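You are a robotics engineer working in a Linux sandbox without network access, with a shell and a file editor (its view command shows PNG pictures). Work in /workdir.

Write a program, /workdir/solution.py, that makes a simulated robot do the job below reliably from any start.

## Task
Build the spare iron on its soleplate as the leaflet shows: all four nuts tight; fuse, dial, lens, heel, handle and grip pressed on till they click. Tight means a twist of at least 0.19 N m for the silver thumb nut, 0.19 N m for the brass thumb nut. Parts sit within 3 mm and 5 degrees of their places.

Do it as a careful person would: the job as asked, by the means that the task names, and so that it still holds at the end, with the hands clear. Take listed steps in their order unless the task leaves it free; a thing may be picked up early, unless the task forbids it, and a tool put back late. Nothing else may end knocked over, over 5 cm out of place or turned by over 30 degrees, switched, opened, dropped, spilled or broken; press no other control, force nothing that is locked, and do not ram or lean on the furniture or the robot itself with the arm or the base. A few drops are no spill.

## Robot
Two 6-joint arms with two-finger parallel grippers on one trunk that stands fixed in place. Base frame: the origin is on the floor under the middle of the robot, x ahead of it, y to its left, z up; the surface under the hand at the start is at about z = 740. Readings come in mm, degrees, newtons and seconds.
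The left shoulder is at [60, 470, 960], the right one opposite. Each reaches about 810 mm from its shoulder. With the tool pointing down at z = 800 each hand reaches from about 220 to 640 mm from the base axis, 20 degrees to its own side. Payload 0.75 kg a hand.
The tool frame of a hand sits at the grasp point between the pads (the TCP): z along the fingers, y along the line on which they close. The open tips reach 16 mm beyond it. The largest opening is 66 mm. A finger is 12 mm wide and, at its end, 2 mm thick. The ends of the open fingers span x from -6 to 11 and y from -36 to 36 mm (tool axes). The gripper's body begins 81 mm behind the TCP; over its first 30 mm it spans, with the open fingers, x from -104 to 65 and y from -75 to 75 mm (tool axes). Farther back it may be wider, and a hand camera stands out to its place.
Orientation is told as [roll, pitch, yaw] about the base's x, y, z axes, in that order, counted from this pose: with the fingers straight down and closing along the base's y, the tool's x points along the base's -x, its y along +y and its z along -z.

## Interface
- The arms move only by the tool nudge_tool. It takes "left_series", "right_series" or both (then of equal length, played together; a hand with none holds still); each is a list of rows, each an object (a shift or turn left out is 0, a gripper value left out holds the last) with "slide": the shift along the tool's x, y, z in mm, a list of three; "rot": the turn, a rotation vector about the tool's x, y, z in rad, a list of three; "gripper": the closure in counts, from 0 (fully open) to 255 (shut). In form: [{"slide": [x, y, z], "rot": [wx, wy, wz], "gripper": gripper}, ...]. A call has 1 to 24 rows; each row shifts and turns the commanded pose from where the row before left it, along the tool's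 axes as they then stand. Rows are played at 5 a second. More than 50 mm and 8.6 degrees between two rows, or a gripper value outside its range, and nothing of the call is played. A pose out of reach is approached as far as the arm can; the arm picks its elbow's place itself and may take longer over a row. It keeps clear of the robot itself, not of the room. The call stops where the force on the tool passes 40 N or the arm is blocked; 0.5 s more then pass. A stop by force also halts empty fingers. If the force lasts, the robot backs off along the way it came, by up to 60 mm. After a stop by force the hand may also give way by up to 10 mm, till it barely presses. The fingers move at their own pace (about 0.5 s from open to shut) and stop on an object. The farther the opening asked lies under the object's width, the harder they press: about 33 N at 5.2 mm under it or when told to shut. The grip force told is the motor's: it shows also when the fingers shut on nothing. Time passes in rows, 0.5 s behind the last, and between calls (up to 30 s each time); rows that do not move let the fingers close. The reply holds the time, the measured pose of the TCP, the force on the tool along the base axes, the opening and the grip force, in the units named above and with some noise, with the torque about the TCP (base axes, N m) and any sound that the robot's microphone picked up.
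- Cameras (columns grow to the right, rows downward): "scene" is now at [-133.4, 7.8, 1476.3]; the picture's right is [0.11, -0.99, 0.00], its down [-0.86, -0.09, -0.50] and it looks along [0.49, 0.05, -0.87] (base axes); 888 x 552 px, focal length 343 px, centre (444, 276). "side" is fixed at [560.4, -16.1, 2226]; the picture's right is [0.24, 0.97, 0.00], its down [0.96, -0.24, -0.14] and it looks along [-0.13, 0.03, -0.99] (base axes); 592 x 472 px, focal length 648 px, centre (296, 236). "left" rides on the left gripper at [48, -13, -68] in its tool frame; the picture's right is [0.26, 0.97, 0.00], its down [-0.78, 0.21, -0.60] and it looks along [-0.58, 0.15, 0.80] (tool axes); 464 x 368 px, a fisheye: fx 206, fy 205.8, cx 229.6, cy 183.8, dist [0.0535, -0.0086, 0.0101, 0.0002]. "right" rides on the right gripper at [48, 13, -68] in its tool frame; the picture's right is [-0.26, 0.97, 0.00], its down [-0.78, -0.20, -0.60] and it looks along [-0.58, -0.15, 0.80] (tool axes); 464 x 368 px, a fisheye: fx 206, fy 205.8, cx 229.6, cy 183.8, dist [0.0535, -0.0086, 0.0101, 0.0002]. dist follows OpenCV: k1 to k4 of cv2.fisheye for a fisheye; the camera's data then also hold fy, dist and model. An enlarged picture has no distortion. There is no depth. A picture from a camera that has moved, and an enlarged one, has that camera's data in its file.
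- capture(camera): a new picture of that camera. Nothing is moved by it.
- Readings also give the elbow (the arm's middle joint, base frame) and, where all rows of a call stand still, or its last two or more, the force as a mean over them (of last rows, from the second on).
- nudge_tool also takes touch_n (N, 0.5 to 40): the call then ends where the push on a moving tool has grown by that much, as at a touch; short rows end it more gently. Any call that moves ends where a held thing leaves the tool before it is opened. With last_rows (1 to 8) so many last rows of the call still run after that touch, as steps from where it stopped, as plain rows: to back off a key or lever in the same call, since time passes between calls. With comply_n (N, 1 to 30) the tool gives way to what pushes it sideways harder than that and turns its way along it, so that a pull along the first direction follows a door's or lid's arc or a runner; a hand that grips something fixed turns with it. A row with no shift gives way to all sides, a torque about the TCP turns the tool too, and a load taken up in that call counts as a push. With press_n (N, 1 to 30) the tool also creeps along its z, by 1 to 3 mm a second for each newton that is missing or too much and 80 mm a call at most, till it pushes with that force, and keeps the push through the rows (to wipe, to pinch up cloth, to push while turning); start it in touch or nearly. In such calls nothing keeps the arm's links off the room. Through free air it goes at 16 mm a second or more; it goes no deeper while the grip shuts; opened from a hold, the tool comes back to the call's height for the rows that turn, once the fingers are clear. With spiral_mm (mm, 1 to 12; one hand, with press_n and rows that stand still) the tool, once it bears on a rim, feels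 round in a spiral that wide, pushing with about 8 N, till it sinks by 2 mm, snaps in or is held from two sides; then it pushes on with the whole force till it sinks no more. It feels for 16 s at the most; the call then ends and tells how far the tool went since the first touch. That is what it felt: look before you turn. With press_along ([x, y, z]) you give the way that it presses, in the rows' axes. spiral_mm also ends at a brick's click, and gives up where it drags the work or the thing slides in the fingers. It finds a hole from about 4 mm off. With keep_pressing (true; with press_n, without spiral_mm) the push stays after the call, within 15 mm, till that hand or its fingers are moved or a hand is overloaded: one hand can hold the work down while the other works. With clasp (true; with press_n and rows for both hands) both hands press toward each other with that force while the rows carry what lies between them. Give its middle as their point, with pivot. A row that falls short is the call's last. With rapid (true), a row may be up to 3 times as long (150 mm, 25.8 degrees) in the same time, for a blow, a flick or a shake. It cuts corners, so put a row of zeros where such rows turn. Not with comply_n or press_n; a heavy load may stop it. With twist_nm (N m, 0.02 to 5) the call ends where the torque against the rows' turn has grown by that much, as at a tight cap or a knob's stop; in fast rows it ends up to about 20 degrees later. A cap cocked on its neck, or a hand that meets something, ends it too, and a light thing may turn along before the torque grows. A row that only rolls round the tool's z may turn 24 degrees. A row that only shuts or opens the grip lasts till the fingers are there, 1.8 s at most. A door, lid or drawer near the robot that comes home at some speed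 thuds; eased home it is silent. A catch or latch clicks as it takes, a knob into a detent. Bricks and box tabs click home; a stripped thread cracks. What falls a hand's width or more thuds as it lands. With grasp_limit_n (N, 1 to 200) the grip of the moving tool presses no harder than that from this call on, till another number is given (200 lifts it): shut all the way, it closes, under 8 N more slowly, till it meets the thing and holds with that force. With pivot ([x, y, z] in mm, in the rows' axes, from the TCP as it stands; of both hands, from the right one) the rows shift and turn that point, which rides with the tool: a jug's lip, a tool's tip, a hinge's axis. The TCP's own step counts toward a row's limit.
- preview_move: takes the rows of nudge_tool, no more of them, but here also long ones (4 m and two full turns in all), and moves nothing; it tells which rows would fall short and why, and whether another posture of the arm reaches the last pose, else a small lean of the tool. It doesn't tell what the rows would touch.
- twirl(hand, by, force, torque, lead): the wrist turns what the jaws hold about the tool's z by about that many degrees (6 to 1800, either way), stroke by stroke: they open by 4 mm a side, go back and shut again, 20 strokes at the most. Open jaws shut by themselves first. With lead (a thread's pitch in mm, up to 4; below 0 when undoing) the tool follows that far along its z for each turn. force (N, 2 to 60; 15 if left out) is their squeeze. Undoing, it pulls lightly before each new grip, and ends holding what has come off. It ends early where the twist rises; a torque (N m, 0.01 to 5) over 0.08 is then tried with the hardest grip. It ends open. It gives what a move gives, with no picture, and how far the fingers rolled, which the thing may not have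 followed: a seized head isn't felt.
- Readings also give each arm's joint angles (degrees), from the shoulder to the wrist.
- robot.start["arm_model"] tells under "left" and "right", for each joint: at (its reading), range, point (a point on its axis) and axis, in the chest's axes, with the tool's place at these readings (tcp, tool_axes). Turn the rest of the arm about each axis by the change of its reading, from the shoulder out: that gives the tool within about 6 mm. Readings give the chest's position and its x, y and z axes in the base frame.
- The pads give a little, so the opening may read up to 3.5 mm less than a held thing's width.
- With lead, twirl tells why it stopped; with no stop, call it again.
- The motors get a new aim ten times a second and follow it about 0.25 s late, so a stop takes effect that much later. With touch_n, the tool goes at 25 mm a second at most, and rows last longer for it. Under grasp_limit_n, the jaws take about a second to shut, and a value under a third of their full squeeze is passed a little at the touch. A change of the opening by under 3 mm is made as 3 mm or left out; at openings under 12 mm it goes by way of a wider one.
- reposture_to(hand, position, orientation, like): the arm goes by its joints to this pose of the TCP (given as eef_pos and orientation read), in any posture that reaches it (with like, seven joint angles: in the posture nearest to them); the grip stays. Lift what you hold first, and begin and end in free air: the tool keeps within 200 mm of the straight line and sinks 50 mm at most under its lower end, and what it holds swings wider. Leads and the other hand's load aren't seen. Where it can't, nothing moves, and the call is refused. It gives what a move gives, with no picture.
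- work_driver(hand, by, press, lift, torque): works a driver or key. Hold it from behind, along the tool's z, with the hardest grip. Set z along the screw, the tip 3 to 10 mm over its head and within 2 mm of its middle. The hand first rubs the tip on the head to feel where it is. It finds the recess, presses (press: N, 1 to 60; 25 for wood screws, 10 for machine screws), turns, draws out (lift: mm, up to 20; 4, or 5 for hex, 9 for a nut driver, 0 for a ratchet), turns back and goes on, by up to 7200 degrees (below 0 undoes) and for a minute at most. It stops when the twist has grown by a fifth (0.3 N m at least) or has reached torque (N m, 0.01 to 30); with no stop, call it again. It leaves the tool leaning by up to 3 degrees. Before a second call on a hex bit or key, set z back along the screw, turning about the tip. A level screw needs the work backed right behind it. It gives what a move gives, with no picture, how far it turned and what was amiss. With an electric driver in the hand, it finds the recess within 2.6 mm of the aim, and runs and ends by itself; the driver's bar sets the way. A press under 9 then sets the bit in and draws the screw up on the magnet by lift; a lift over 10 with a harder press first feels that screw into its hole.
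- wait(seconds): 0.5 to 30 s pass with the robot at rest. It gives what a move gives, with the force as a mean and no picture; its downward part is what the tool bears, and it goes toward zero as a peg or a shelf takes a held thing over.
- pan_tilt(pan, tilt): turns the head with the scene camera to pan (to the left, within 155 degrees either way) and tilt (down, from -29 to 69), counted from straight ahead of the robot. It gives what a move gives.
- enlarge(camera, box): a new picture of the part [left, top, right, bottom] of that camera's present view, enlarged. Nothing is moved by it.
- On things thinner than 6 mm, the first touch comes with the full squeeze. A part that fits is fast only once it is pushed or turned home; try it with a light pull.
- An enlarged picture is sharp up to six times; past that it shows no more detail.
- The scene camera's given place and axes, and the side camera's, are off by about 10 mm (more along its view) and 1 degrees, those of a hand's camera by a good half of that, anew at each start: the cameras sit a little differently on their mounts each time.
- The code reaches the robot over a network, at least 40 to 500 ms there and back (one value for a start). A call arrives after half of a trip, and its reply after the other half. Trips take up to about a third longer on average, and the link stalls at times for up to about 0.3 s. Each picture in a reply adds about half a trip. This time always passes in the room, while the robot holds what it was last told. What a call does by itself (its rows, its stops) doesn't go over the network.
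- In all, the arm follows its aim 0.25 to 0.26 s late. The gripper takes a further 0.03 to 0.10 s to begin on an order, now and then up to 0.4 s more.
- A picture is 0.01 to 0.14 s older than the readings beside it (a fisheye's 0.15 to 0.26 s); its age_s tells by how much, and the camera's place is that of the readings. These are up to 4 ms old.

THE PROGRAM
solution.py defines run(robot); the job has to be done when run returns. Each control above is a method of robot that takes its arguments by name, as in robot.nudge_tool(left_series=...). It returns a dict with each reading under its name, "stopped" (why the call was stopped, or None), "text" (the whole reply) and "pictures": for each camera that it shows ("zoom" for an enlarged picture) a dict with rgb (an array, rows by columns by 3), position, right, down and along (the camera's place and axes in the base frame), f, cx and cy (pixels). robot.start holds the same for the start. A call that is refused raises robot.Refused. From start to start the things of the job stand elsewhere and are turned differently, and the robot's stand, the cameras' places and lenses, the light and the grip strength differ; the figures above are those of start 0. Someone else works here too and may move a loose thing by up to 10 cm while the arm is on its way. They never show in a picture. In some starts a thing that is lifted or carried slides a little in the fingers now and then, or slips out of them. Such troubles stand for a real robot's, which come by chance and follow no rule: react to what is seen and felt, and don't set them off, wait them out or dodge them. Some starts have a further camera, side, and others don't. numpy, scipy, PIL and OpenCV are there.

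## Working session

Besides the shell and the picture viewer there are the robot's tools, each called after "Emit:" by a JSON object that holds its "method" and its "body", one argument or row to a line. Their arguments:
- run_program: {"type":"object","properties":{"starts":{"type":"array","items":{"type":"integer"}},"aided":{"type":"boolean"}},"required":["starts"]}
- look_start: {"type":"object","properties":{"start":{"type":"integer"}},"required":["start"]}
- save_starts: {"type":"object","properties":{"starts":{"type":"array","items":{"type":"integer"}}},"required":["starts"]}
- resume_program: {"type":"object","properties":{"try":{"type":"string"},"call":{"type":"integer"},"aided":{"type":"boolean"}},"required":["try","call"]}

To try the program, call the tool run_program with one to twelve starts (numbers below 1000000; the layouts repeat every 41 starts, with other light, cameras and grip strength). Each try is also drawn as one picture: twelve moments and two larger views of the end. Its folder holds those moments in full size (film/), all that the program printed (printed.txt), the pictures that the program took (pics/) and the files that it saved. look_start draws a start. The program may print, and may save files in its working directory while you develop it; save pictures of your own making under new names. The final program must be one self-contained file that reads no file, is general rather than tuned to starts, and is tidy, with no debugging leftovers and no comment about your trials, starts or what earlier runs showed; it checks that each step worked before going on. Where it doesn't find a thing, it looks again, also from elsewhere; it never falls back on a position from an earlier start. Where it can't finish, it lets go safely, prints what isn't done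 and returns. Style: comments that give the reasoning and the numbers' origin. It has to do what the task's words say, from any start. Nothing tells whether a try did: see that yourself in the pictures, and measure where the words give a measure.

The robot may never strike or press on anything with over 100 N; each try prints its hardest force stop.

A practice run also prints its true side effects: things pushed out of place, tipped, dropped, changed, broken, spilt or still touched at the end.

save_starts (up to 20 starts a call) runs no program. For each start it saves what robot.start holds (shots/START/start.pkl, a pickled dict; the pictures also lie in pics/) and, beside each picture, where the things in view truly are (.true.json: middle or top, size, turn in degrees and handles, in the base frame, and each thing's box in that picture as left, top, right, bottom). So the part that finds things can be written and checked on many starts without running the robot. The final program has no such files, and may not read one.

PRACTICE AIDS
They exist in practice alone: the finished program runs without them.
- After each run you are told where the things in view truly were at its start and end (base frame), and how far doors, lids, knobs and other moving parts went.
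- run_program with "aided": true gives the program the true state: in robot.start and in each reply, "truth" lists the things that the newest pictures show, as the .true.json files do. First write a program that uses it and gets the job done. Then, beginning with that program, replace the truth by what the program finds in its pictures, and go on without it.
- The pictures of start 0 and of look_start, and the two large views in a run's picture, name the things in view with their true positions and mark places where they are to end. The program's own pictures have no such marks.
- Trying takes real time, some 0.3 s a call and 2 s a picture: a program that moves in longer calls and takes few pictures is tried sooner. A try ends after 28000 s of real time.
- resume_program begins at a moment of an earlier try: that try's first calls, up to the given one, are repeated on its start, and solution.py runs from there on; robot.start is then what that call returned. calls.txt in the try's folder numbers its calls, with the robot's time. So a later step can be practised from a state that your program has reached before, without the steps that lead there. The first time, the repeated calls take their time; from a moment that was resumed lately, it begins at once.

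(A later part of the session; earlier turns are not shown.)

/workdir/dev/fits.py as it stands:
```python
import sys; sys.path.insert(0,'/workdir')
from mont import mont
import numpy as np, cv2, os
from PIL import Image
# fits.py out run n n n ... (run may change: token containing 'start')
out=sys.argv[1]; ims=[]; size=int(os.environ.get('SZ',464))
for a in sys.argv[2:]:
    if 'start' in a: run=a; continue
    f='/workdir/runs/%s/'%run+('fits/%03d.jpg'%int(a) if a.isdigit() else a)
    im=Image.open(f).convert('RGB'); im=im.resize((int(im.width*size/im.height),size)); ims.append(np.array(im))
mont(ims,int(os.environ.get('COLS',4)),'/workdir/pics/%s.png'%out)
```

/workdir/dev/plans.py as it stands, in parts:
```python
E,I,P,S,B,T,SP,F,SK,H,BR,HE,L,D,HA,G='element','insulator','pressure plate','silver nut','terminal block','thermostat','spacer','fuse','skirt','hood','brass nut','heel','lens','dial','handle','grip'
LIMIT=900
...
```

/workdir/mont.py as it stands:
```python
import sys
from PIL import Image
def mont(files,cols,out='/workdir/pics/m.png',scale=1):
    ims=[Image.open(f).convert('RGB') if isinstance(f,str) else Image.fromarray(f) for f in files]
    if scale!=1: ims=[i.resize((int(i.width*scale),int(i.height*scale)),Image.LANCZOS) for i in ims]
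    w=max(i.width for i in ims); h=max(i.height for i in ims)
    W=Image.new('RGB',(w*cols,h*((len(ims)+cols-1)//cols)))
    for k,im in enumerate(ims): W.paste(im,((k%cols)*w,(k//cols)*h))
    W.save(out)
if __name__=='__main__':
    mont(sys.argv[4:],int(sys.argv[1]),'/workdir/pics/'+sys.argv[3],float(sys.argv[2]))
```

View /workdir/pics/w1.png

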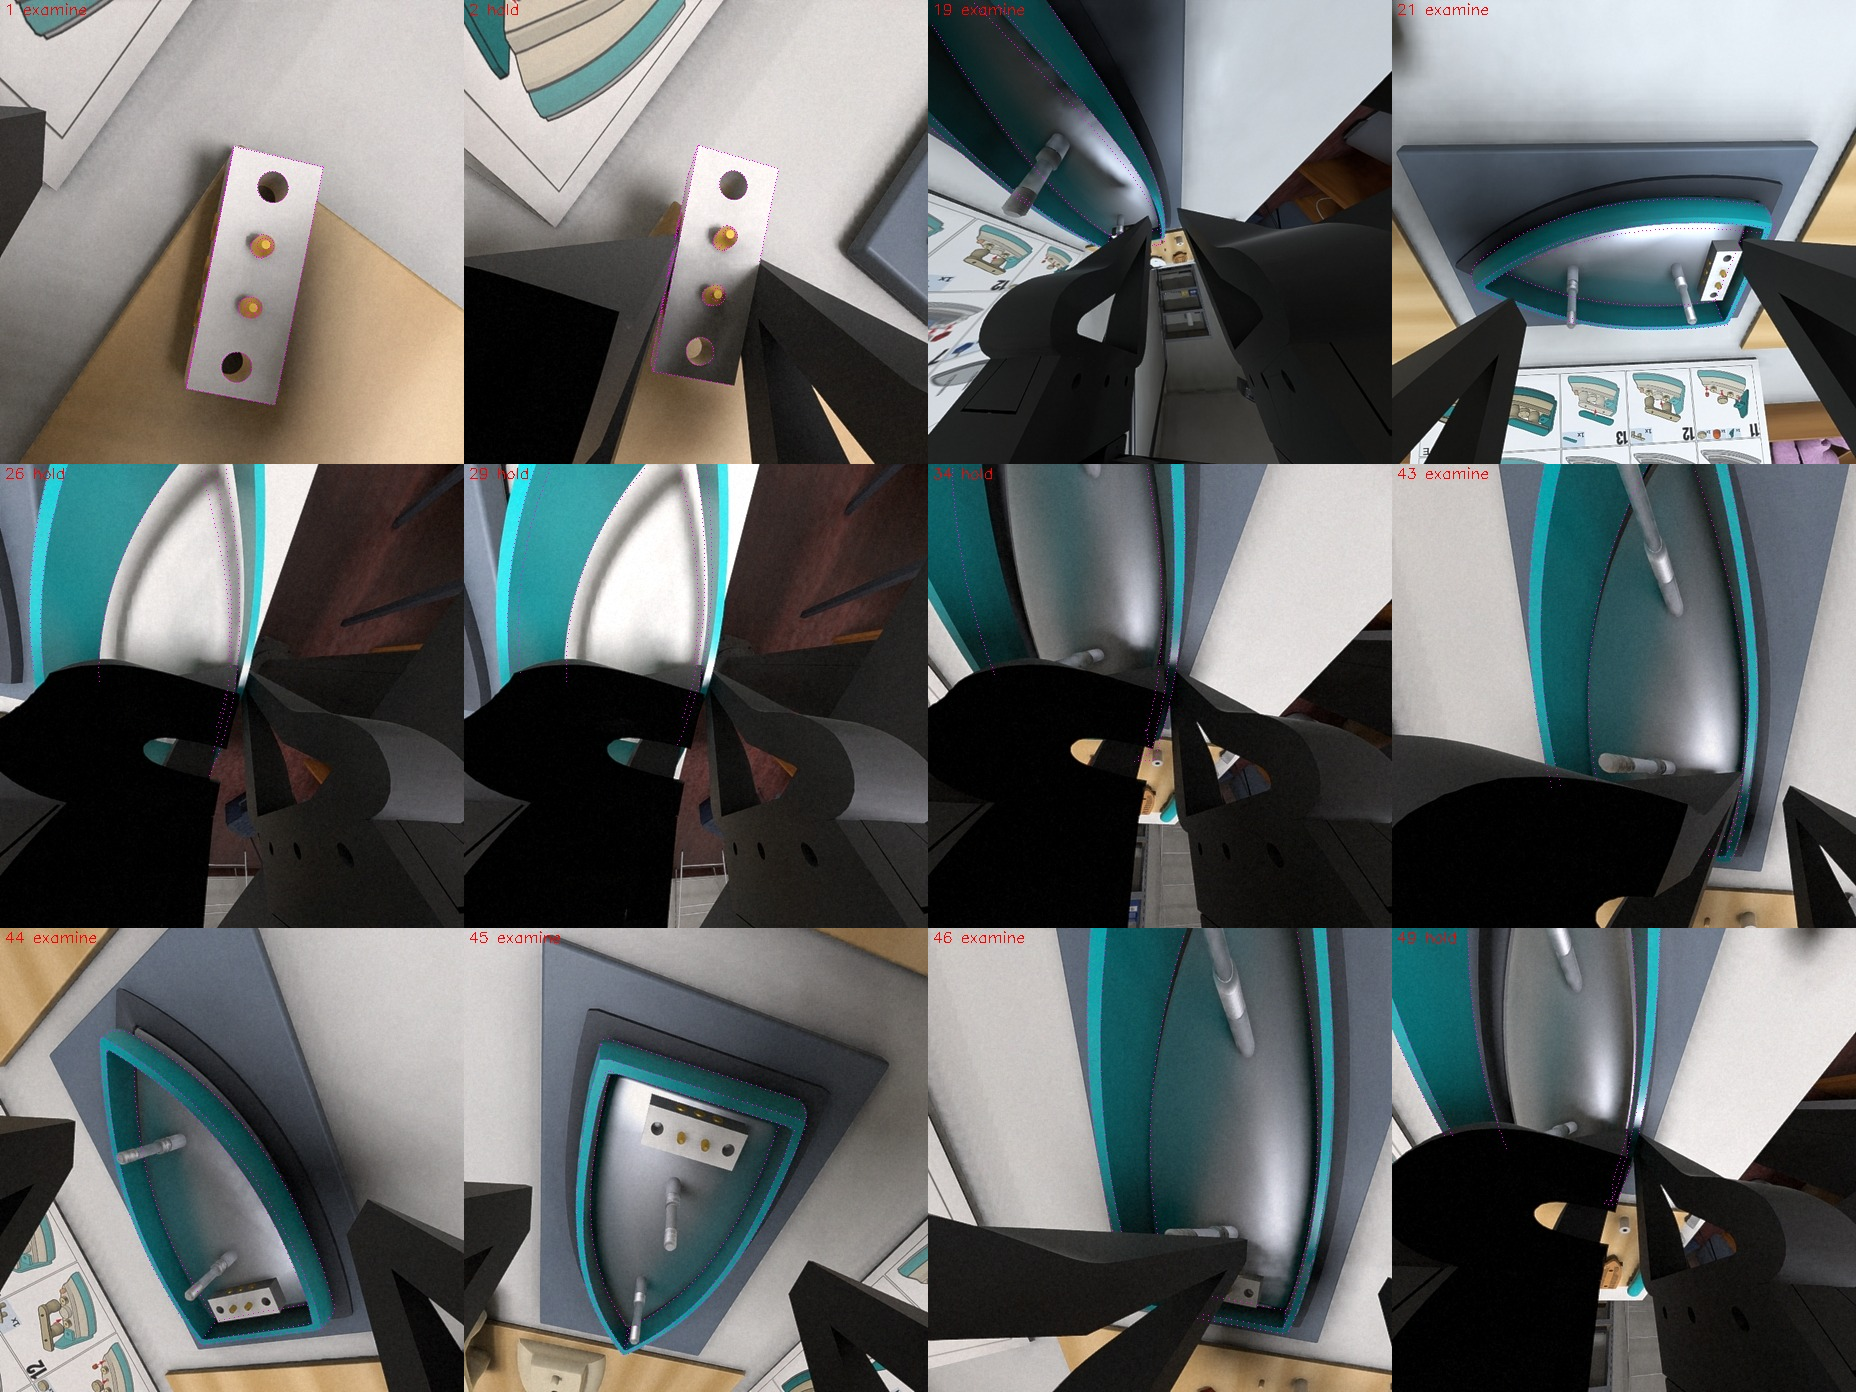

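```bash
cd /workdir && grep -v " sight " runs/024_start19/notes.txt | cut -c1-150 | awk -F'[# ]' '$2>=520 && $2<780' | head -70; cat runs/024_start24/printed.txt | cut -c1-400 | head -30
```

```text
#520 t590 r width handle 33.0 31.3
#523 t592 r hold handle [42] sup 0.77 n148 step [ 0.3 -0.1  1. ] [-0.  -0.4 -0.2]
#527 t594 r hold handle [43] sup 0.72 n282 step [-0.1  0.4  0.2] [ 1.2  0.1 -0. ]
#527 t594 r guide handle [44] sup 0.00 n0 step [0. 0. 0.] [0. 0. 0.]
#541 t607 r entry handle 4.7 11.0 [ 2.1 -2.2  4.7] 0.0
#544 t609 r seat handle 4.2 0.0 [-1.7  1.7  4.2]
#545 t610 r push  12 [ 0.8 -0.7 -0.3] [-13.8  15.8  10.7] None False
#546 t611 r push  20 [ 1.6 -0.5 -0.2] [ 4.8 -2.2 14.9] None True
#551 t614 r examine handle [45] sup 0.74 n298 step [ 0.2 -0.4 -0.2] [ 0.2  0.1 -0. ]
#551 t614 r check handle 2.0 -0.5 0.4 True
#551 t614 r STEP grip 
#551 t614 r route grip 0.7 0 23 False
#556 t625 l examine grip [46] sup 0.85 n531 step [-0.1  0.1  0.5] [-5.1 -2.1 -1.6]
#556 t625 l neighbour element 0.7 483 [ 0.2 -1.5  1.1] [-0.5 -0.4 -0.4]
#564 t633 l grasp grip -0.6 [-0.9  0.9 -0.6] 53.0 [-10.   22.7 135.7 -61.8  39.6 -40.8]
#565 t634 l width grip 33.2 31
#567 t635 l hold grip [47] sup 0.82 n300 step [-0.8 -0.  -0.8] [ 0.3  0.5 -0.2]
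#571 t640 l hold grip [48] sup 0.76 n600 step [-0.7 -0.4 -0.7] [ 2.5 -0.5 -0. ]
#571 t640 l guide grip [49] sup 0.00 n0 step [0. 0. 0.] [0. 0. 0.]
#578 t646 l entry grip 1.8 5.2 [-1.1  0.8  1.8] 0.0
#580 t648 l seat grip 1.9 0.0 [0.7 1.3 1.9]
#581 t649 l push  12 [-0.1 -0.1  1.8] [ 0.9  1.6 12. ] None False
#582 t650 l push  20 [-1.4 -1.2  1.8] [13.6 15.5 18.6] None False
#583 t650 l push  28 [-1.9 -1.9  1.8] [-0.4 -1.  17.2] None False
#584 t651 l push  36 [-2.3 -2.   1.7] [-4.1 -5.9 19.4] None False
#585 t652 l push  44 [-2.7 -2.8  1.7] [-6.6 -9.8 22. ] None False
#587 t654 l push  52 [-3.  -1.7  1.6] [3.8 4.3 1.2] stopped in row 1 (left hand): the force on the tool passed its limit at 40 N (the readings are fro
#592 t658 l examine grip [50] sup 0.85 n541 step [0.4 1.  1.2] [-0.2 -0.8  0.3]
#592 t658 l check grip 1.8 2.9 0.8 False
#603 t668 l push  12 [-0.8 -0.5  0.9] [-5.7 -6.1  8.4] None False
#604 t668 l push  20 [-0.7 -0.4  0.4] [ 5.4  6.2 21.4] None False
#605 t669 l push  28 [-1.1 -0.7 -0.1] [17.3 17.1 22.7] None True
#610 t673 l examine grip [51] sup 0.85 n515 step [ 0.3 -0.  -0.7] [0.1 1.2 0.1]
#610 t673 l check grip 1.7 2.2 0.8 True
#614 t677 l examine grip [52] sup 0.86 n474 step [ 0.3 -1.4  0.1] [-0.6 -0.2  0.6]
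#614 t677 l check grip 3.0 2.2 1.2 True
#618 t681 l examine grip [53] sup 0.86 n470 step [-0.1  1.  -0.1] [ 0.4  0.5 -0.5]
#618 t681 l check grip 2.0 2.2 1.1 True
#618 t681 l route grip 0.2 1 10 False
#623 t691 r examine grip [54] sup 0.84 n529 step [-0.6  0.2 -0.9] [-1.2 -0.4  0.1]
#634 t702 r grasp grip 1.1 [-1.5  2.3  1.1] 53.0 [ 38.9  46.5  54.3  20.3  68.  126.1]
#635 t703 r width grip 33.5 31
#638 t706 r hold grip [55] sup 0.79 n300 step [0.4 0.1 0.2] [ 0.7 -1.  -0.3]
#642 t708 r hold grip [56] sup 0.79 n594 step [-0.  -0.1 -0.1] [ 0.6  0.2 -0. ]
#642 t708 r guide grip [57] sup 0.00 n0 step [0. 0. 0.] [0. 0. 0.]
#657 t721 r entry grip 1.3 5.2 [0.9 0.1 1.3] 0.0
#659 t723 r seat grip 1.5 0.0 [-1.9  2.4  1.5]
#660 t724 r push  12 [-1.   1.3  1.1] [-2.4  3.2  6.9] None False
#661 t725 r push  20 [-0.5  0.7  1. ] [ 4.5 -4.1  7.3] None False
#662 t726 r push  28 [-0.4  0.7  1. ] [ 1.8 -0.8 12.7] None False
#663 t726 r push  36 [-0.2  0.7  0.9] [-9.7 12.3 22.1] None False
#664 t727 r push  44 [-0.2  0.6  0.8] [-12.4  16.8  25.8] None False
#665 t728 r push  52 [-0.1  0.6  0.7] [-10.3  14.8  29.8] None False
#666 t729 r push  60 [-0.   0.6  0.7] [-12.9  16.9  33.8] None False
#671 t733 r examine grip [58] sup 0.83 n568 step [-1.1 -0.4 -0.1] [-1.4 -0.4  0. ]
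#671 t733 r check grip 1.1 0.8 1.5 False
#686 t746 r push  12 [-1.1  1.8 -1. ] [ 6.5 -5.1 10.7] None False
#687 t747 r push  20 [-0.   1.  -0.9] [ 5.7 -4.5 12.2] None False
#688 t748 r push  28 [-0.  1. -1.] [-2.   2.8 21.2] None False
#689 t749 r push  36 [ 0.1  0.9 -1. ] [-3.7  3.4 21.2] None False
#690 t750 r push  44 [ 0.4  0.6 -1. ] [-10.8  10.   31.2] None False
#691 t751 r push  52 [ 0.6  0.2 -1.1] [-7.3  8.6 30.1] None False
#692 t751 r push  60 [ 0.8  0.1 -1. ] [-1.9  2.5 31.1] None False
#694 t753 r push  68 [ 1.8 -0.5 -0.1] [ 6.2 -6.4 -2.2] stopped in row 1 (right hand): the force on the tool passed its limit at 43 N (the readings are
#699 t757 r examine grip [59] sup 0.84 n528 step [-0.9  1.2 -0. ] [-0.6 -1.4  0.2]
#699 t757 r check grip 0.4 0.7 2.5 False
#714 t769 r push  12 [ 0.1  0.1 -0.9] [ 8.3 -7.8  5.6] None False
#715 t770 r push  20 [ 0.5  0.1 -1.2] [-6.6  5.1 17.4] None False
#716 t771 r push  28 [ 1.3 -1.  -1.1] [ 1.5 -2.3 15.3] None False
#717 t772 r push  36 [ 1.4 -1.1 -1.1] [-13.7  11.9  24.9] None False
Stopped Late()
termi:182 skirt:456 hood:FAIL184 cpu 127 mem 337
```

```bash
cd /workdir && cat src/30_vision.py
```

```text
# ---------------------------------------------------------------------------------------------------------------------
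# Fitting models to pictures
# ---------------------------------------------------------------------------------------------------------------------

def chroma(colours):
    """Red less green and blue less green as shares of the brightness. Shade changes them little."""
    return 3 * (colours[..., ::2] - colours[..., 1:2]) / (colours.sum(-1, keepdims=True) + 12)


def white_balance(rgb):
    """Gains that make the table, the wall and the leaflet grey: they fill most of any wide picture."""
    colours = rgb[::3, ::3, :3].reshape(-1, 3).astype(np.float32)
    colours = colours[(colours.min(1) > 70) & (colours.max(1) < 245)]
    tints, cast = chroma(colours), np.zeros(2)
    for width in (0.15, 0.08, 0.04, 0.03):
        weights = np.exp(-((tints - cast) ** 2).sum(1) / (2 * width ** 2)) + 1e-12
        cast = weights @ tints / weights.sum()
    return np.array([1 / (1 + cast[0]), 1, 1 / (1 + cast[1])], np.float32)


def likeness(colours, paint):
    """From 0 to 1, how well colours suit a paint. Shade deepens a tint by up to 60 %, a sheen pales it by a third."""
    tint, own = chroma(colours), paint[..., :2]
    depth = np.clip((tint * own).sum(-1) / ((own * own).sum(-1) + 1e-9), 0.67, 1.6)
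    level = colours.max(-1)
    off = ((tint - depth[..., None] * own) ** 2).sum(-1) / (paint[..., 2] + 2 / (level + 5)) ** 2
    off = off + (np.maximum(paint[..., 3] - level, 0) / 12) ** 2 + (np.maximum(level - paint[..., 4], 0) / 20) ** 2
    return 1 / (1 + (off / 2) ** 2)


class View:
    """A picture with its camera. The pose T (camera to world) starts as given and is corrected by what is seen."""

    def __init__(self, picture, gains=None):
        self.rgb = np.ascontiguousarray(picture["rgb"][..., :3])
        u, _, vt = np.linalg.svd(np.column_stack([picture["right"], picture["down"], picture["along"]]))
        self.T = pose(u @ vt, picture["position"])
        self.f = np.array([picture["f"], picture.get("fy", picture["f"])], float)
        self.centre = np.array([picture["cx"], picture["cy"]], float) - 0.5  # to the middles of pixels
        self.dist = picture["dist"] if picture.get("model") == "fisheye" else None
        self.size = np.array(self.rgb.shape[1::-1])
        self.gains = white_balance(self.rgb) if gains is None else gains
        self.maps, self.novel = {}, None  # novel, if set, weighs each pixel's edges

    def smooth(self):
        return cv2.GaussianBlur(self.rgb * self.gains, (0, 0), 0.8)

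    def pixels(self, P):
        """Pixels of points given in the camera's axes."""
        if self.dist is None:
            return P[..., :2] / np.maximum(P[..., 2:], 1e-3) * self.f + self.centre
        r = np.maximum(np.hypot(P[..., 0], P[..., 1]), 1e-9)
        a = np.arctan2(r, P[..., 2])
        k, s = self.dist, a * a
        bent = a * (1 + s * (k[0] + s * (k[1] + s * (k[2] + s * k[3]))))
        return P[..., :2] * (bent / r)[..., None] * self.f + self.centre

    def project(self, points):
        return self.pixels(apply(inv(self.T), points))

    def rays(self, pixels):
        """World directions through pixels."""
        p = (np.asarray(pixels, float) - self.centre) / self.f
        if self.dist is None:
            return unit(np.concatenate([p, np.ones_like(p[..., :1])], -1)) @ self.T[:3, :3].T
        r = np.maximum(np.linalg.norm(p, axis=-1, keepdims=True), 1e-9)
        a, k = r, self.dist
        for _ in range(8):
            s = a * a
            a = r / (1 + s * (k[0] + s * (k[1] + s * (k[2] + s * k[3]))))
        return np.concatenate([p / r * np.sin(a), np.cos(a)], -1) @ self.T[:3, :3].T

    def on_level(self, pixels, z):
        """Where the rays through pixels meet the level z."""
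        d = self.rays(pixels)
        return self.T[:3, 3] + d * ((z - self.T[2, 3]) / np.minimum(d[..., 2:], -1e-3))

    def inside(self, pixels, margin=3):
        ok = ((pixels > margin) & (pixels < self.size - 1 - margin)).all(-1)
        if self.dist is not None:  # the fisheye's picture ends in a circle
            ok &= np.linalg.norm(pixels - self.centre, axis=-1) < 232 - margin
        return ok

    def colours(self, pixels):
        p = np.asarray(pixels, np.float32)
        found = cv2.remap(self.smooth, p.reshape(len(p), -1, 2), None, cv2.INTER_LINEAR, borderMode=cv2.BORDER_REPLICATE)
        return found.reshape(*p.shape[:-1], 3)

    def edge_map(self, blur, stride):
        """The thin edges, blurred. An outline that lies along an edge scores about 1 on it, and clutter 0 on average."""
        if (blur, stride) not in self.maps:
            rows = 100  # strip by strip, to spare memory
            edges = np.vstack([thin_edges(self.smooth[max(top - 3, 0):top + rows + 3])[min(top, 3):][:rows]
                               for top in range(0, self.size[1], rows)])
            edges *= 2.5 * blur * (1 if self.novel is None else self.novel[..., None])
            self.maps[blur, stride] = cv2.GaussianBlur(edges, (0, 0), blur)[::stride, ::stride].copy()
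        return self.maps[blur, stride]


def thin_edges(colours):
    """The crests of a picture's slopes, as their worth times (cos, sin) of twice their direction."""
    gx, gy = (cv2.Sobel(colours, cv2.CV_32F, dx, 1 - dx, scale=0.125) for dx in (1, 0))
    c, s = (gx * gx - gy * gy).mean(2), 2 * (gx * gy).mean(2)
    power = np.hypot(c, s) + 1e-6
    a = 0.5 * np.arctan2(s, c)
    y, x = np.indices(power.shape, np.float32)
    strength = edge_worth(np.sqrt(power), colours.mean(2)) / power
    for way in (1, -1):
        strength *= power >= cv2.remap(power, x + way * np.cos(a), y + way * np.sin(a), cv2.INTER_LINEAR)
    return np.dstack([c * strength, s * strength])


def edge_worth(slope, brightness):
    """0 for a slope within the grain (about 1 grey level a pixel), toward 1 for a clear edge."""
    excess = np.maximum(slope - 0.7, 0)
    return excess / (excess + 0.6 + 0.008 * brightness)


def hidden(P, triangles, slack):
    """Which of the points lie more than slack behind one of the triangles, all in the camera's axes."""
    a, b, c = triangles.transpose(1, 0, 2)
    normal = np.cross(b - a, c - a)
    level = (normal * a).sum(1)
    front = level < 0
    a, b, c, normal, level = a[front], b[front], c[front], normal[front], level[front]
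    distance = np.linalg.norm(P, axis=1)
    d = (P / distance[:, None]).astype(np.float32)
    within = d @ np.cross(a, b).T.astype(np.float32) <= 0
    within &= d @ np.cross(b, c).T.astype(np.float32) <= 0
    within &= d @ np.cross(c, a).T.astype(np.float32) <= 0
    i, j = np.nonzero(within)
    depth = level[j] / np.minimum((d[i] * normal[j]).sum(1), -1e-9)
    out = np.zeros(len(P), bool)
    out[i[depth < distance[i] - slack]] = True
    return out


def screened(view, P, screens):
    """Which of the points (camera's axes) are hidden by one of the screens, which are (shape, pose) pairs."""
    out = np.zeros(len(P), bool)
    d, to_camera = unit(P), inv(view.T)
    for screen, S in screens:
        D = to_camera @ S
        middle = apply(D, screen.middle)
        near = ~out & (np.linalg.norm(middle - d * np.maximum(d @ middle, 0)[:, None], axis=1) < screen.radius)
        if near.any():
            out[near] = hidden(P[near], apply(D, screen.triangles), 0.7)
    return out


class Edges:
    """Points spread over the edges that a view should show of a shape at pose T.

    X holds them in the shape's axes and p in pixels. The normals lie in the picture and point out of an outline.
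    """

    def __init__(self, view, shape, T, screens=(), count=300):
        self.view = view
        C = inv(view.T) @ T
        toward = unit(inv(C)[:3, 3] - shape.ends.mean(1))
        facing = np.einsum("ijk,ik->ij", shape.normals, toward)
        outline = facing[:, 0] * facing[:, 1] < 0
        chosen = np.nonzero(outline | shape.sharp & (facing.max(1) > 0))[0]
        ends = shape.ends[chosen]
        # Long edges are cut up, so that the spacing is even in the picture.
        pieces = np.ceil(np.linalg.norm(ends[:, 1] - ends[:, 0], axis=1) / 8 + 1e-6).astype(int)
        edge = np.repeat(np.arange(len(ends)), pieces)
        step = (ends[edge, 1] - ends[edge, 0]) / pieces[edge, None]
        first = ends[edge, 0] + step * (np.arange(len(edge)) - np.repeat(np.cumsum(pieces) - pieces, pieces))[:, None]
        A, B = apply(C, first), apply(C, first + step)
        a, b = view.pixels(A), view.pixels(B)
        length = np.linalg.norm(b - a, axis=1) * (view.inside(a) | view.inside(b)) * (np.minimum(A[:, 2], B[:, 2]) > 5)
        length = np.minimum(length, view.size.max())
        total = np.cumsum(length)
        n = int(min(count, length.sum() / 2))
        along = (np.arange(n) + 0.5) * length.sum() / max(n, 1)
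        k = np.searchsorted(total, along)
        X = first[k] + step[k] * (1 - (total[k] - along) / length[k])[:, None]
        P = apply(C, X)
        keep = view.inside(view.pixels(P))
        keep[keep] = ~screened(view, P[keep], [(shape, T), *screens])
        k, self.X = k[keep], X[keep]
        edge = chosen[edge[k]]
        self.outline, self.paints = outline[edge], shape.paints[edge]
        self.p = view.pixels(P[keep])
        tangents = unit(step[k])
        tangents[(np.cross(toward[edge], tangents) * shape.normals[edge].sum(1)).sum(1) < 0] *= -1
        t = unit(view.pixels(apply(C, self.X + 0.05 * tangents)) - self.p)
        self.normals = np.column_stack([t[:, 1], -t[:, 0]])

    def __len__(self):
        return len(self.X)

    def scan(self, reach):
        """Finds the picture's edges within reach pixels along each normal, and rates them."""
        s = np.arange(-reach - 3, reach + 4, dtype=np.float32)
        lines = self.p[:, None, :] + s[None, :, None] * self.normals[:, None, :]
        side = 1.5 * np.column_stack([-self.normals[:, 1], self.normals[:, 0]])[:, None, :]
        left, mid, right = (self.view.colours(lines + k * side) for k in (-1, 0, 1))
        profile = (left + mid + right) / 3
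        slope = np.sqrt((((profile[:, 3:-1] - profile[:, 1:-3]) / 2) ** 2).mean(2))
        crossing = np.sqrt((((right - left)[:, 3:-3] / 3) ** 2).mean(2))  # an edge that runs another way
        before, here, after = slope[:, :-2], slope[:, 1:-1], slope[:, 2:]
        crest = (here >= before) & (here > after) & (crossing < 0.6 * here + 0.3)
        self.offsets = s[3:-3] + 0.5 * (after - before) / np.maximum(2 * here - before - after, 1e-6) * crest
        # The camera's sharpening draws a faint second edge beside a strong one.
        strongest = cv2.dilate(np.ascontiguousarray(here, np.float32), np.ones((1, 7), np.uint8))
        worth = edge_worth(here, profile[:, 3:-3].mean(2)) * np.minimum(2 * here / (strongest + 1e-6), 1) ** 2
        # An outline has the shape's paint on its inner side, a crease on either.
        like = likeness(profile, self.paints[:, None, :].astype(np.float32))
        inner, outer = np.maximum(like[:, :-6], like[:, 1:-5]), np.maximum(like[:, 6:], like[:, 5:-1])
        suits = np.where(self.outline[:, None], inner, np.maximum(inner, outer))
        self.worth = crest * worth * (0.1 + 0.9 * suits)
        if self.view.novel is not None:
            self.worth *= cv2.remap(self.view.novel, lines[:, 3:-3].astype(np.float32), None, cv2.INTER_NEAREST)
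        return self

    def match(self, T, width):
        """With the shape moved to T, each point's offset to its likeliest edge, and the weight of that match."""
        moved = ((self.view.project(apply(T, self.X)) - self.p) * self.normals).sum(1)
        gaps = self.offsets - moved[:, None]
        weights = self.worth / (1 + (gaps / width) ** 2) ** 2
        rows, best = np.arange(len(self)), weights.argmax(1)
        return gaps[rows, best], weights[rows, best]

    def slopes(self, T, about, normals=None):
        """Pixels moved along the normals per mm of shift and per radian of turn about a point (world axes)."""
        W = apply(T, self.X)
        p = self.view.project(W + 0.01 * np.vstack([np.zeros(3), np.eye(3)])[:, None, :])
        g = ((p[1:] - p[0]) * (self.normals if normals is None else normals)).sum(2).T / 0.01
        return np.hstack([g, np.cross(W - about, g)])

    def best_shifts(self, reach, blur=1.5, stride=1, keep=1):
        """The shifts in the picture, up to reach pixels, that lay the points best on edges, as (score, shift)."""
        edges = self.view.edge_map(blur, stride)
        r, n = int(reach / stride) + 1, self.normals
        twice = np.column_stack([n[:, 0] ** 2 - n[:, 1] ** 2, 2 * n[:, 0] * n[:, 1]]).astype(np.float32)
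        size = np.array(edges.shape[1::-1])
        cells = np.clip(np.round(self.p / stride).astype(int), 0, size - 1)
        low, high = cells.min(0), cells.max(0) + 1
        stencil = np.zeros((*(high - low)[::-1], 2), np.float32)
        np.add.at(stencil, (cells[:, 1] - low[1], cells[:, 0] - low[0]), twice)
        a, b = np.maximum(low - r, 0), np.minimum(high + r, size)
        area = cv2.copyMakeBorder(np.ascontiguousarray(edges[a[1]:b[1], a[0]:b[0]]), a[1] - low[1] + r,
                                  high[1] + r - b[1], a[0] - low[0] + r, high[0] + r - b[0], cv2.BORDER_CONSTANT)
        score = cv2.matchTemplate(area, stencil, cv2.TM_CCORR) / len(self)
        found = []
        for _ in range(keep):
            y, x = np.unravel_index(score.argmax(), score.shape)
            found.append((float(score[y, x]), np.array([x - r, y - r], float) * stride))
            cv2.circle(score, (int(x), int(y)), int(3 * blur / stride) + 2, -1.0, -1)
        return found


def nudged(T, step, about):
    return shift(step[:3]) @ turn(step[3:], about) @ T


def doubt(shifts, turns, axes=None):
    """The covariance of a pose from its spreads (mm, degrees) along and about the given axes, else the world's."""
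    spreads = np.concatenate([np.broadcast_to(shifts, 3), np.radians(np.broadcast_to(turns, 3))])
    A = np.kron(np.eye(2), np.eye(3) if axes is None else axes[:3, :3]) * spreads
    return A @ A.T


class Fit:
    """A fitted pose T, with the share of the model's edges that the picture bears out, the number of points looked at,
    the step from the prior pose and the information that the picture gave (shift of the shape's middle, turn)."""

    def __init__(self, T, support=0.0, count=0, step=np.zeros(6), information=np.zeros((6, 6)), surprise=0.0):
        self.T, self.support, self.count = T, support, count
        self.step, self.information, self.surprise = step, information, surprise
        self.evidence = 0.0  # from the part's spots, if they were looked for
        # Each point that is borne out speaks for the pose, each one that is not against it.
        self.merit = (support - 0.2) * min(count, 400) ** 0.5 - 0.04 * surprise


def fit(views, shape, T, covariance, screens=(), reaches=(8, 4, 3), count=300, prior=None):
    """Moves a shape till its edges lie on those of the pictures. The covariance (about the shape's middle) says how
    far it is likely to be from the prior pose, which is the first guess unless given."""
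    prior = T if prior is None else prior
    stiffness = np.linalg.inv(covariance)

    def off_prior():
        return np.concatenate([apply(T, shape.middle) - apply(prior, shape.middle), vector_of(T @ inv(prior))])

    for reach in reaches:
        looks = [edges.scan(reach) for edges in (Edges(view, shape, T, screens, count) for view in views) if len(edges)]
        if not looks:
            return Fit(T)
        slopes = [edges.slopes(T, apply(T, shape.middle)) for edges in looks]
        for width in np.geomspace(reach * 0.8, max(reach * 0.3, 1.0), 4):
            H, b = np.zeros((6, 6)), np.zeros(6)
            for edges, J in zip(looks, slopes):
                gap, weight = edges.match(T, width)
                weight = weight * 0.25 / max(width / 2, 1) ** 2  # neighbours share their errors: four count as one
                H += J.T @ (J * weight[:, None])
                b += J.T @ (gap * weight)
            T = nudged(T, np.linalg.solve(H + stiffness, b - stiffness @ off_prior()), apply(T, shape.middle))
    weights = np.concatenate([edges.match(T, 2.5)[1] for edges in looks])
    step = off_prior()
    return Fit(T, float(weights.mean()), len(weights), step, H, float(step @ stiffness @ step))


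def locate(views, shape, T, covariance, screens=(), tries=6, enough=0.55, count=300):
    """Like fit, for a pose too uncertain to be fitted at once: the outline is first slid over the first picture, from
    the prior pose and then from poses drawn from its covariance, till one fit is good enough."""
    view, middle, draws = views[0], apply(T, shape.middle), np.random.default_rng(0)
    best = fit(views, shape, T, covariance, screens, count=count)
    for attempt in range(tries):
        if best.support >= enough and best.surprise < 20:
            break
        guess = nudged(T, draws.multivariate_normal(np.zeros(6), covariance), middle) if attempt else T
        edges = Edges(view, shape, guess, screens, count)
        if len(edges) < 12:
            continue
        about = apply(guess, shape.middle)
        J = np.array([edges.slopes(guess, about, axis).mean(0) for axis in np.eye(2)])
        spread = J @ covariance @ J.T
        reach = min(3.5 * math.sqrt(np.trace(spread)) + 3, 160)
        for _, slid in edges.best_shifts(reach, *((3.0, 2) if reach > 30 else (1.5, 1)), keep=2):
            start = nudged(guess, covariance @ J.T @ np.linalg.solve(spread + 0.01 * np.eye(2), slid), about)
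            found = fit(views, shape, start, covariance, screens, (12, 7, 4, 3), count, prior=T)
            best = max(best, found, key=lambda candidate: candidate.merit)
    return best
```

```bash
cd /workdir && for r in runs/023_* runs/024_*; do grep -E " (entry|seat|check) (skirt|element|insul|pressure)" $r/notes.txt | sed -E 's/^#[0-9]+ t[0-9]+ . //; s/\[[^]]*\]//; s/ +/ /g; s/pressure plate/PP/; s/element/E/; s/insulator/I/; s/skirt/SK/; s/ True//' | tr '\n' '|' | sed "s/^/${r#runs/} /"; echo; done | cut -c1-520
```

```text
023_start0 entry SK 2.7 6.0 0.5|seat SK 2.7 0.5 |check SK 1.3 4.5 4.3|check SK 0.8 0.7 0.4|
023_start1 entry SK 1.2 6.0 0.0|seat SK 0.8 0.0 |check SK 0.4 1.2 1.6|
023_start10 entry E 53.2 58.4 5.1|seat E 6.6 5.1 |check E 0.6 0.7 0.9|entry I 48.7 54.4 0.2|seat I 3.9 0.2 |check I 1.7 1.1 0.3|entry PP 43.1 50.4 0.0|seat PP 0.3 0.0 |check PP 2.2 0.9 0.9|
023_start13 entry SK 0.5 6.0 0.0|seat SK -0.1 0.0 |check SK 0.3 -0.2 0.4|
023_start2 entry E 54.4 58.4 3.6|seat E 5.3 3.6 |check E 1.2 0.5 0.7|entry I 50.3 54.4 0.5|seat I 4.9 0.5 |check I 0.7 0.8 0.9|entry PP 40.2 50.4 0.0|seat PP 0.3 0.0 |check PP 0.3 1.0 2.0|
023_start24 entry SK 1.6 6.0 0.0|seat SK -1.0 0.0 |check SK 1.5 0.4 1.0|
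023_start3 entry E 54.3 58.4 1.9|seat E 2.2 1.9 |check E 1.1 0.3 1.0|entry I 49.6 54.4 0.0|seat I 4.0 0.0 |check I 1.0 0.6 0.5|entry PP 43.4 50.4 0.0|seat PP 0.3 0.0 |check PP 0.4 0.4 1.1|entry SK 1.4 6.0 0.0|seat SK -0.3 0.0 |check SK 0.7 -1.0 1.1|
023_start30 entry SK 1.7 6.0 0.0|seat SK 1.8 0.0 |check SK 1.1 4.1 1.1|check SK 2.8 3.8 1.9|check SK 4.3 4.1 2.6|entry SK 1.8 6.0 0.0|seat SK 2.0 0.0 |check SK 0.6 3.3 2.2|check SK 0.9 4.4 1.8|check SK 0.6 4.5 1.3|entry SK 2.2 6.0 0.0|seat SK 2.3 0.0 |check SK 1.6 3.3 5.9|check SK 0.8 4.0 3.7|check SK 2.0 4.5 1.2|entry SK 1.9 6.0 0.0|seat SK 2.0 0.0 |check SK 1.3 1.8 2.5|
023_start8 entry SK 1.5 6.0 0.0|seat SK 1.1 0.0 |check SK 0.5 1.3 1.7|
023_start9 entry SK 0.9 6.0 0.0|seat SK 0.9 0.0 |check SK 1.0 0.9 0.5|
024_start0 entry SK 2.5 6.0 0.0|seat SK 2.9 0.0 |check SK 0.7 4.4 4.4|check SK 1.4 0.8 0.6|

024_start19 entry SK 1.6 6.0 0.0|seat SK -0.2 0.0 |check SK 0.4 1.0 2.3|
024_start2 entry E 54.0 58.4 1.9|seat E 2.1 1.9 |check E 0.7 0.5 0.6|entry I 50.1 54.4 0.0|seat I 4.1 0.0 |check I 0.9 0.8 0.6|
024_start22 entry SK 0.5 6.0 0.0|seat SK -0.3 0.0 |check SK 0.5 0.5 0.6|
024_start24 entry SK 2.0 6.0 0.0|seat SK 2.6 0.0 |check SK 3.7 8.0 3.8|check SK 3.4 7.2 4.9|check SK 4.1 6.3 2.5|entry SK 3.1 6.0 0.0|entry SK 2.0 6.0 0.0|seat SK 2.2 0.0 |check SK 0.2 3.5 1.7|check SK 2.8 3.9 1.8|check SK 3.7 4.8 2.7|entry SK 0.9 6.0 0.0|seat SK 1.0 0.0 |check SK 1.2 2.4 3.4|check SK 1.0 0.4 0.2|


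024_start35 entry E 54.2 58.4 2.8|seat E 2.7 2.8 |check E 0.9 -1.6 1.0|entry I 47.7 54.4 0.1|seat I 2.4 0.1 |check I 0.9 0.6 0.8|entry PP 42.3 50.4 0.0|seat PP 7.6 0.0 |check PP 1.4 8.5 2.2|check PP 1.7 8.4 1.2|check PP 2.0 8.6 0.9|entry PP 43.2 50.4 0.0|seat PP 0.0 0.0 |check PP 1.1 0.9 1.8|entry SK 1.3 6.0 0.0|seat SK 0.9 0.0 |check SK 2.5 0.5 1.4|check SK 1.9 1.3 1.0|
024_start8 entry SK 1.3 6.0 0.0|seat SK 0.5 0.0 |check SK 0.4 0.8 1.5|
```

```bash
cd /workdir && export OMP_NUM_THREADS=1; SZ=800 COLS=2 python3 dev/fits.py w2 024_start24 25 32 39 16; ls runs/024_start24/pics | head -8; sed -n 1,60p dev/dv.py | cut -c1-220
```

```text
000_left.json
000_left.png
000_right.json
000_right.png
000_scene.json
000_scene.png
000_side.json
000_side.png
# dev helpers: loads src/*.py up to a given prefix
import glob,os,pickle,json,sys,time
def _load(upto='99'):
    for f in sorted(glob.glob('/workdir/src/*.py')):
        if os.path.basename(f)[:2]<=upto: exec(compile(open(f).read(),f,'exec'),globals())
_load(os.environ.get('UPTO','99'))
from PIL import Image
np.set_printoptions(suppress=True,precision=2,linewidth=200)
sys.path.insert(0,'/workdir')
from mont import mont
def loadpic(path):
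    d=json.load(open(path[:-4]+'.json')); d['rgb']=np.array(Image.open(path).convert('RGB')); return d
def draw(view,items,screens=(),scale=1,img=None,count=1500,color=(255,0,255)):
    if img is None: img=cv2.resize(view.rgb,None,fx=scale,fy=scale,interpolation=cv2.INTER_CUBIC)
    for k,(sh,T) in enumerate(items):
        E=Edges(view,sh,T,list(screens)+[it for j,it in enumerate(items) if j!=k],count)
        if not len(E): continue
        p=(E.p+0.5)*scale-0.5
        for q in np.round(p).astype(int):
            if 0<=q[0]<img.shape[1] and 0<=q[1]<img.shape[0]: img[q[1],q[0]]=color
    return img
def rectify(views,x0,x1,y0,y1,z,res=4,T=np.eye(4),grid=10):
    # top view in frame T: columns +x, rows -y
    xs=x0+(np.arange(int((x1-x0)*res))+.5)/res; ys=y1-(np.arange(int((y1-y0)*res))+.5)/res
    X,Y=np.meshgrid(xs,ys); P=apply(T,np.dstack([X,Y,np.full_like(X,z)]))
    out=np.zeros((*X.shape,3),np.uint8)
    for v in views:
        p=v.project(P).astype(np.float32); ok=v.inside(p,0)
        out[ok]=cv2.remap(v.rgb,p,None,cv2.INTER_CUBIC)[ok]
    if grid:
        for x in np.arange(np.ceil(x0/grid)*grid,x1,grid):
            c=int((x-x0)*res); out[::4,c]=(255,0,0); cv2.putText(out,'%d'%x,(c+1,10),0,0.33,(0,0,255),1)
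        for y in np.arange(np.ceil(y0/grid)*grid+1e-6,y1,grid):
            c=int((y1-y)*res); out[c,::4]=(255,0,0); cv2.putText(out,'%d'%round(y),(1,c-1),0,0.33,(0,0,255),1)
    return out
def tpose(t): return shift(t['centre'])@rot_z(rad(t['yaw']))
def run005():
    P='/workdir/runs/005_start0/pics/%03d_zoom.png'
    C=pickle.load(open('/workdir/dev/cam005.pkl','rb'))
    g1,g2=[white_balance(loadpic('/workdir/runs/005_start0/pics/000_%s.png'%c)['rgb']) for c in ('side','scene')]
    side=[View(loadpic(P%i),g1) for i in range(82,102,2)]; scene=[View(loadpic(P%i),g2) for i in range(83,102,2)]
    for v in side: v.T=C['side']
    for v in scene: v.T=C['scene']
    return side,scene
J0=shift(480,39,740)@rot_z(rad(-90))
def triang(v1,p1,v2,p2):
    A=np.zeros((3,3)); b=np.zeros(3)
    for v,p in ((v1,p1),(v2,p2)):
        d=v.rays(np.array(p,float)); M=np.eye(3)-np.outer(d,d); A+=M; b+=M@v.T[:3,3]
    return np.linalg.solve(A,b)
def camtool(side):
    s=1 if side=='left' else -1
    u,_,vt=np.linalg.svd(np.array([[.256*s,.9667,0],[-.7758,.2054*s,-.5966],[-.5767,.1528*s,.8025]]).T); return pose(u@vt,(47.5,-12.6*s,-68.5))
def loadlog(run):
    L=pickle.load(open('/workdir/runs/%s/log.pkl'%run,'rb')); out=[]
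    for e in L:
        if 'png' in e:
            rgb=cv2.imdecode(e['png'],cv2.IMREAD_UNCHANGED); T=e['T']
            pic=dict(rgb=rgb,right=T[:3,0],down=T[:3,1],along=T[:3,2],position=T[:3,3],f=e['f'][0],fy=e['f'][1],cx=e['centre'][0]+.5,cy=e['centre'][1]+.5)
            if e['dist'] is not None: pic.update(dist=e['dist'],model='fisheye')
```

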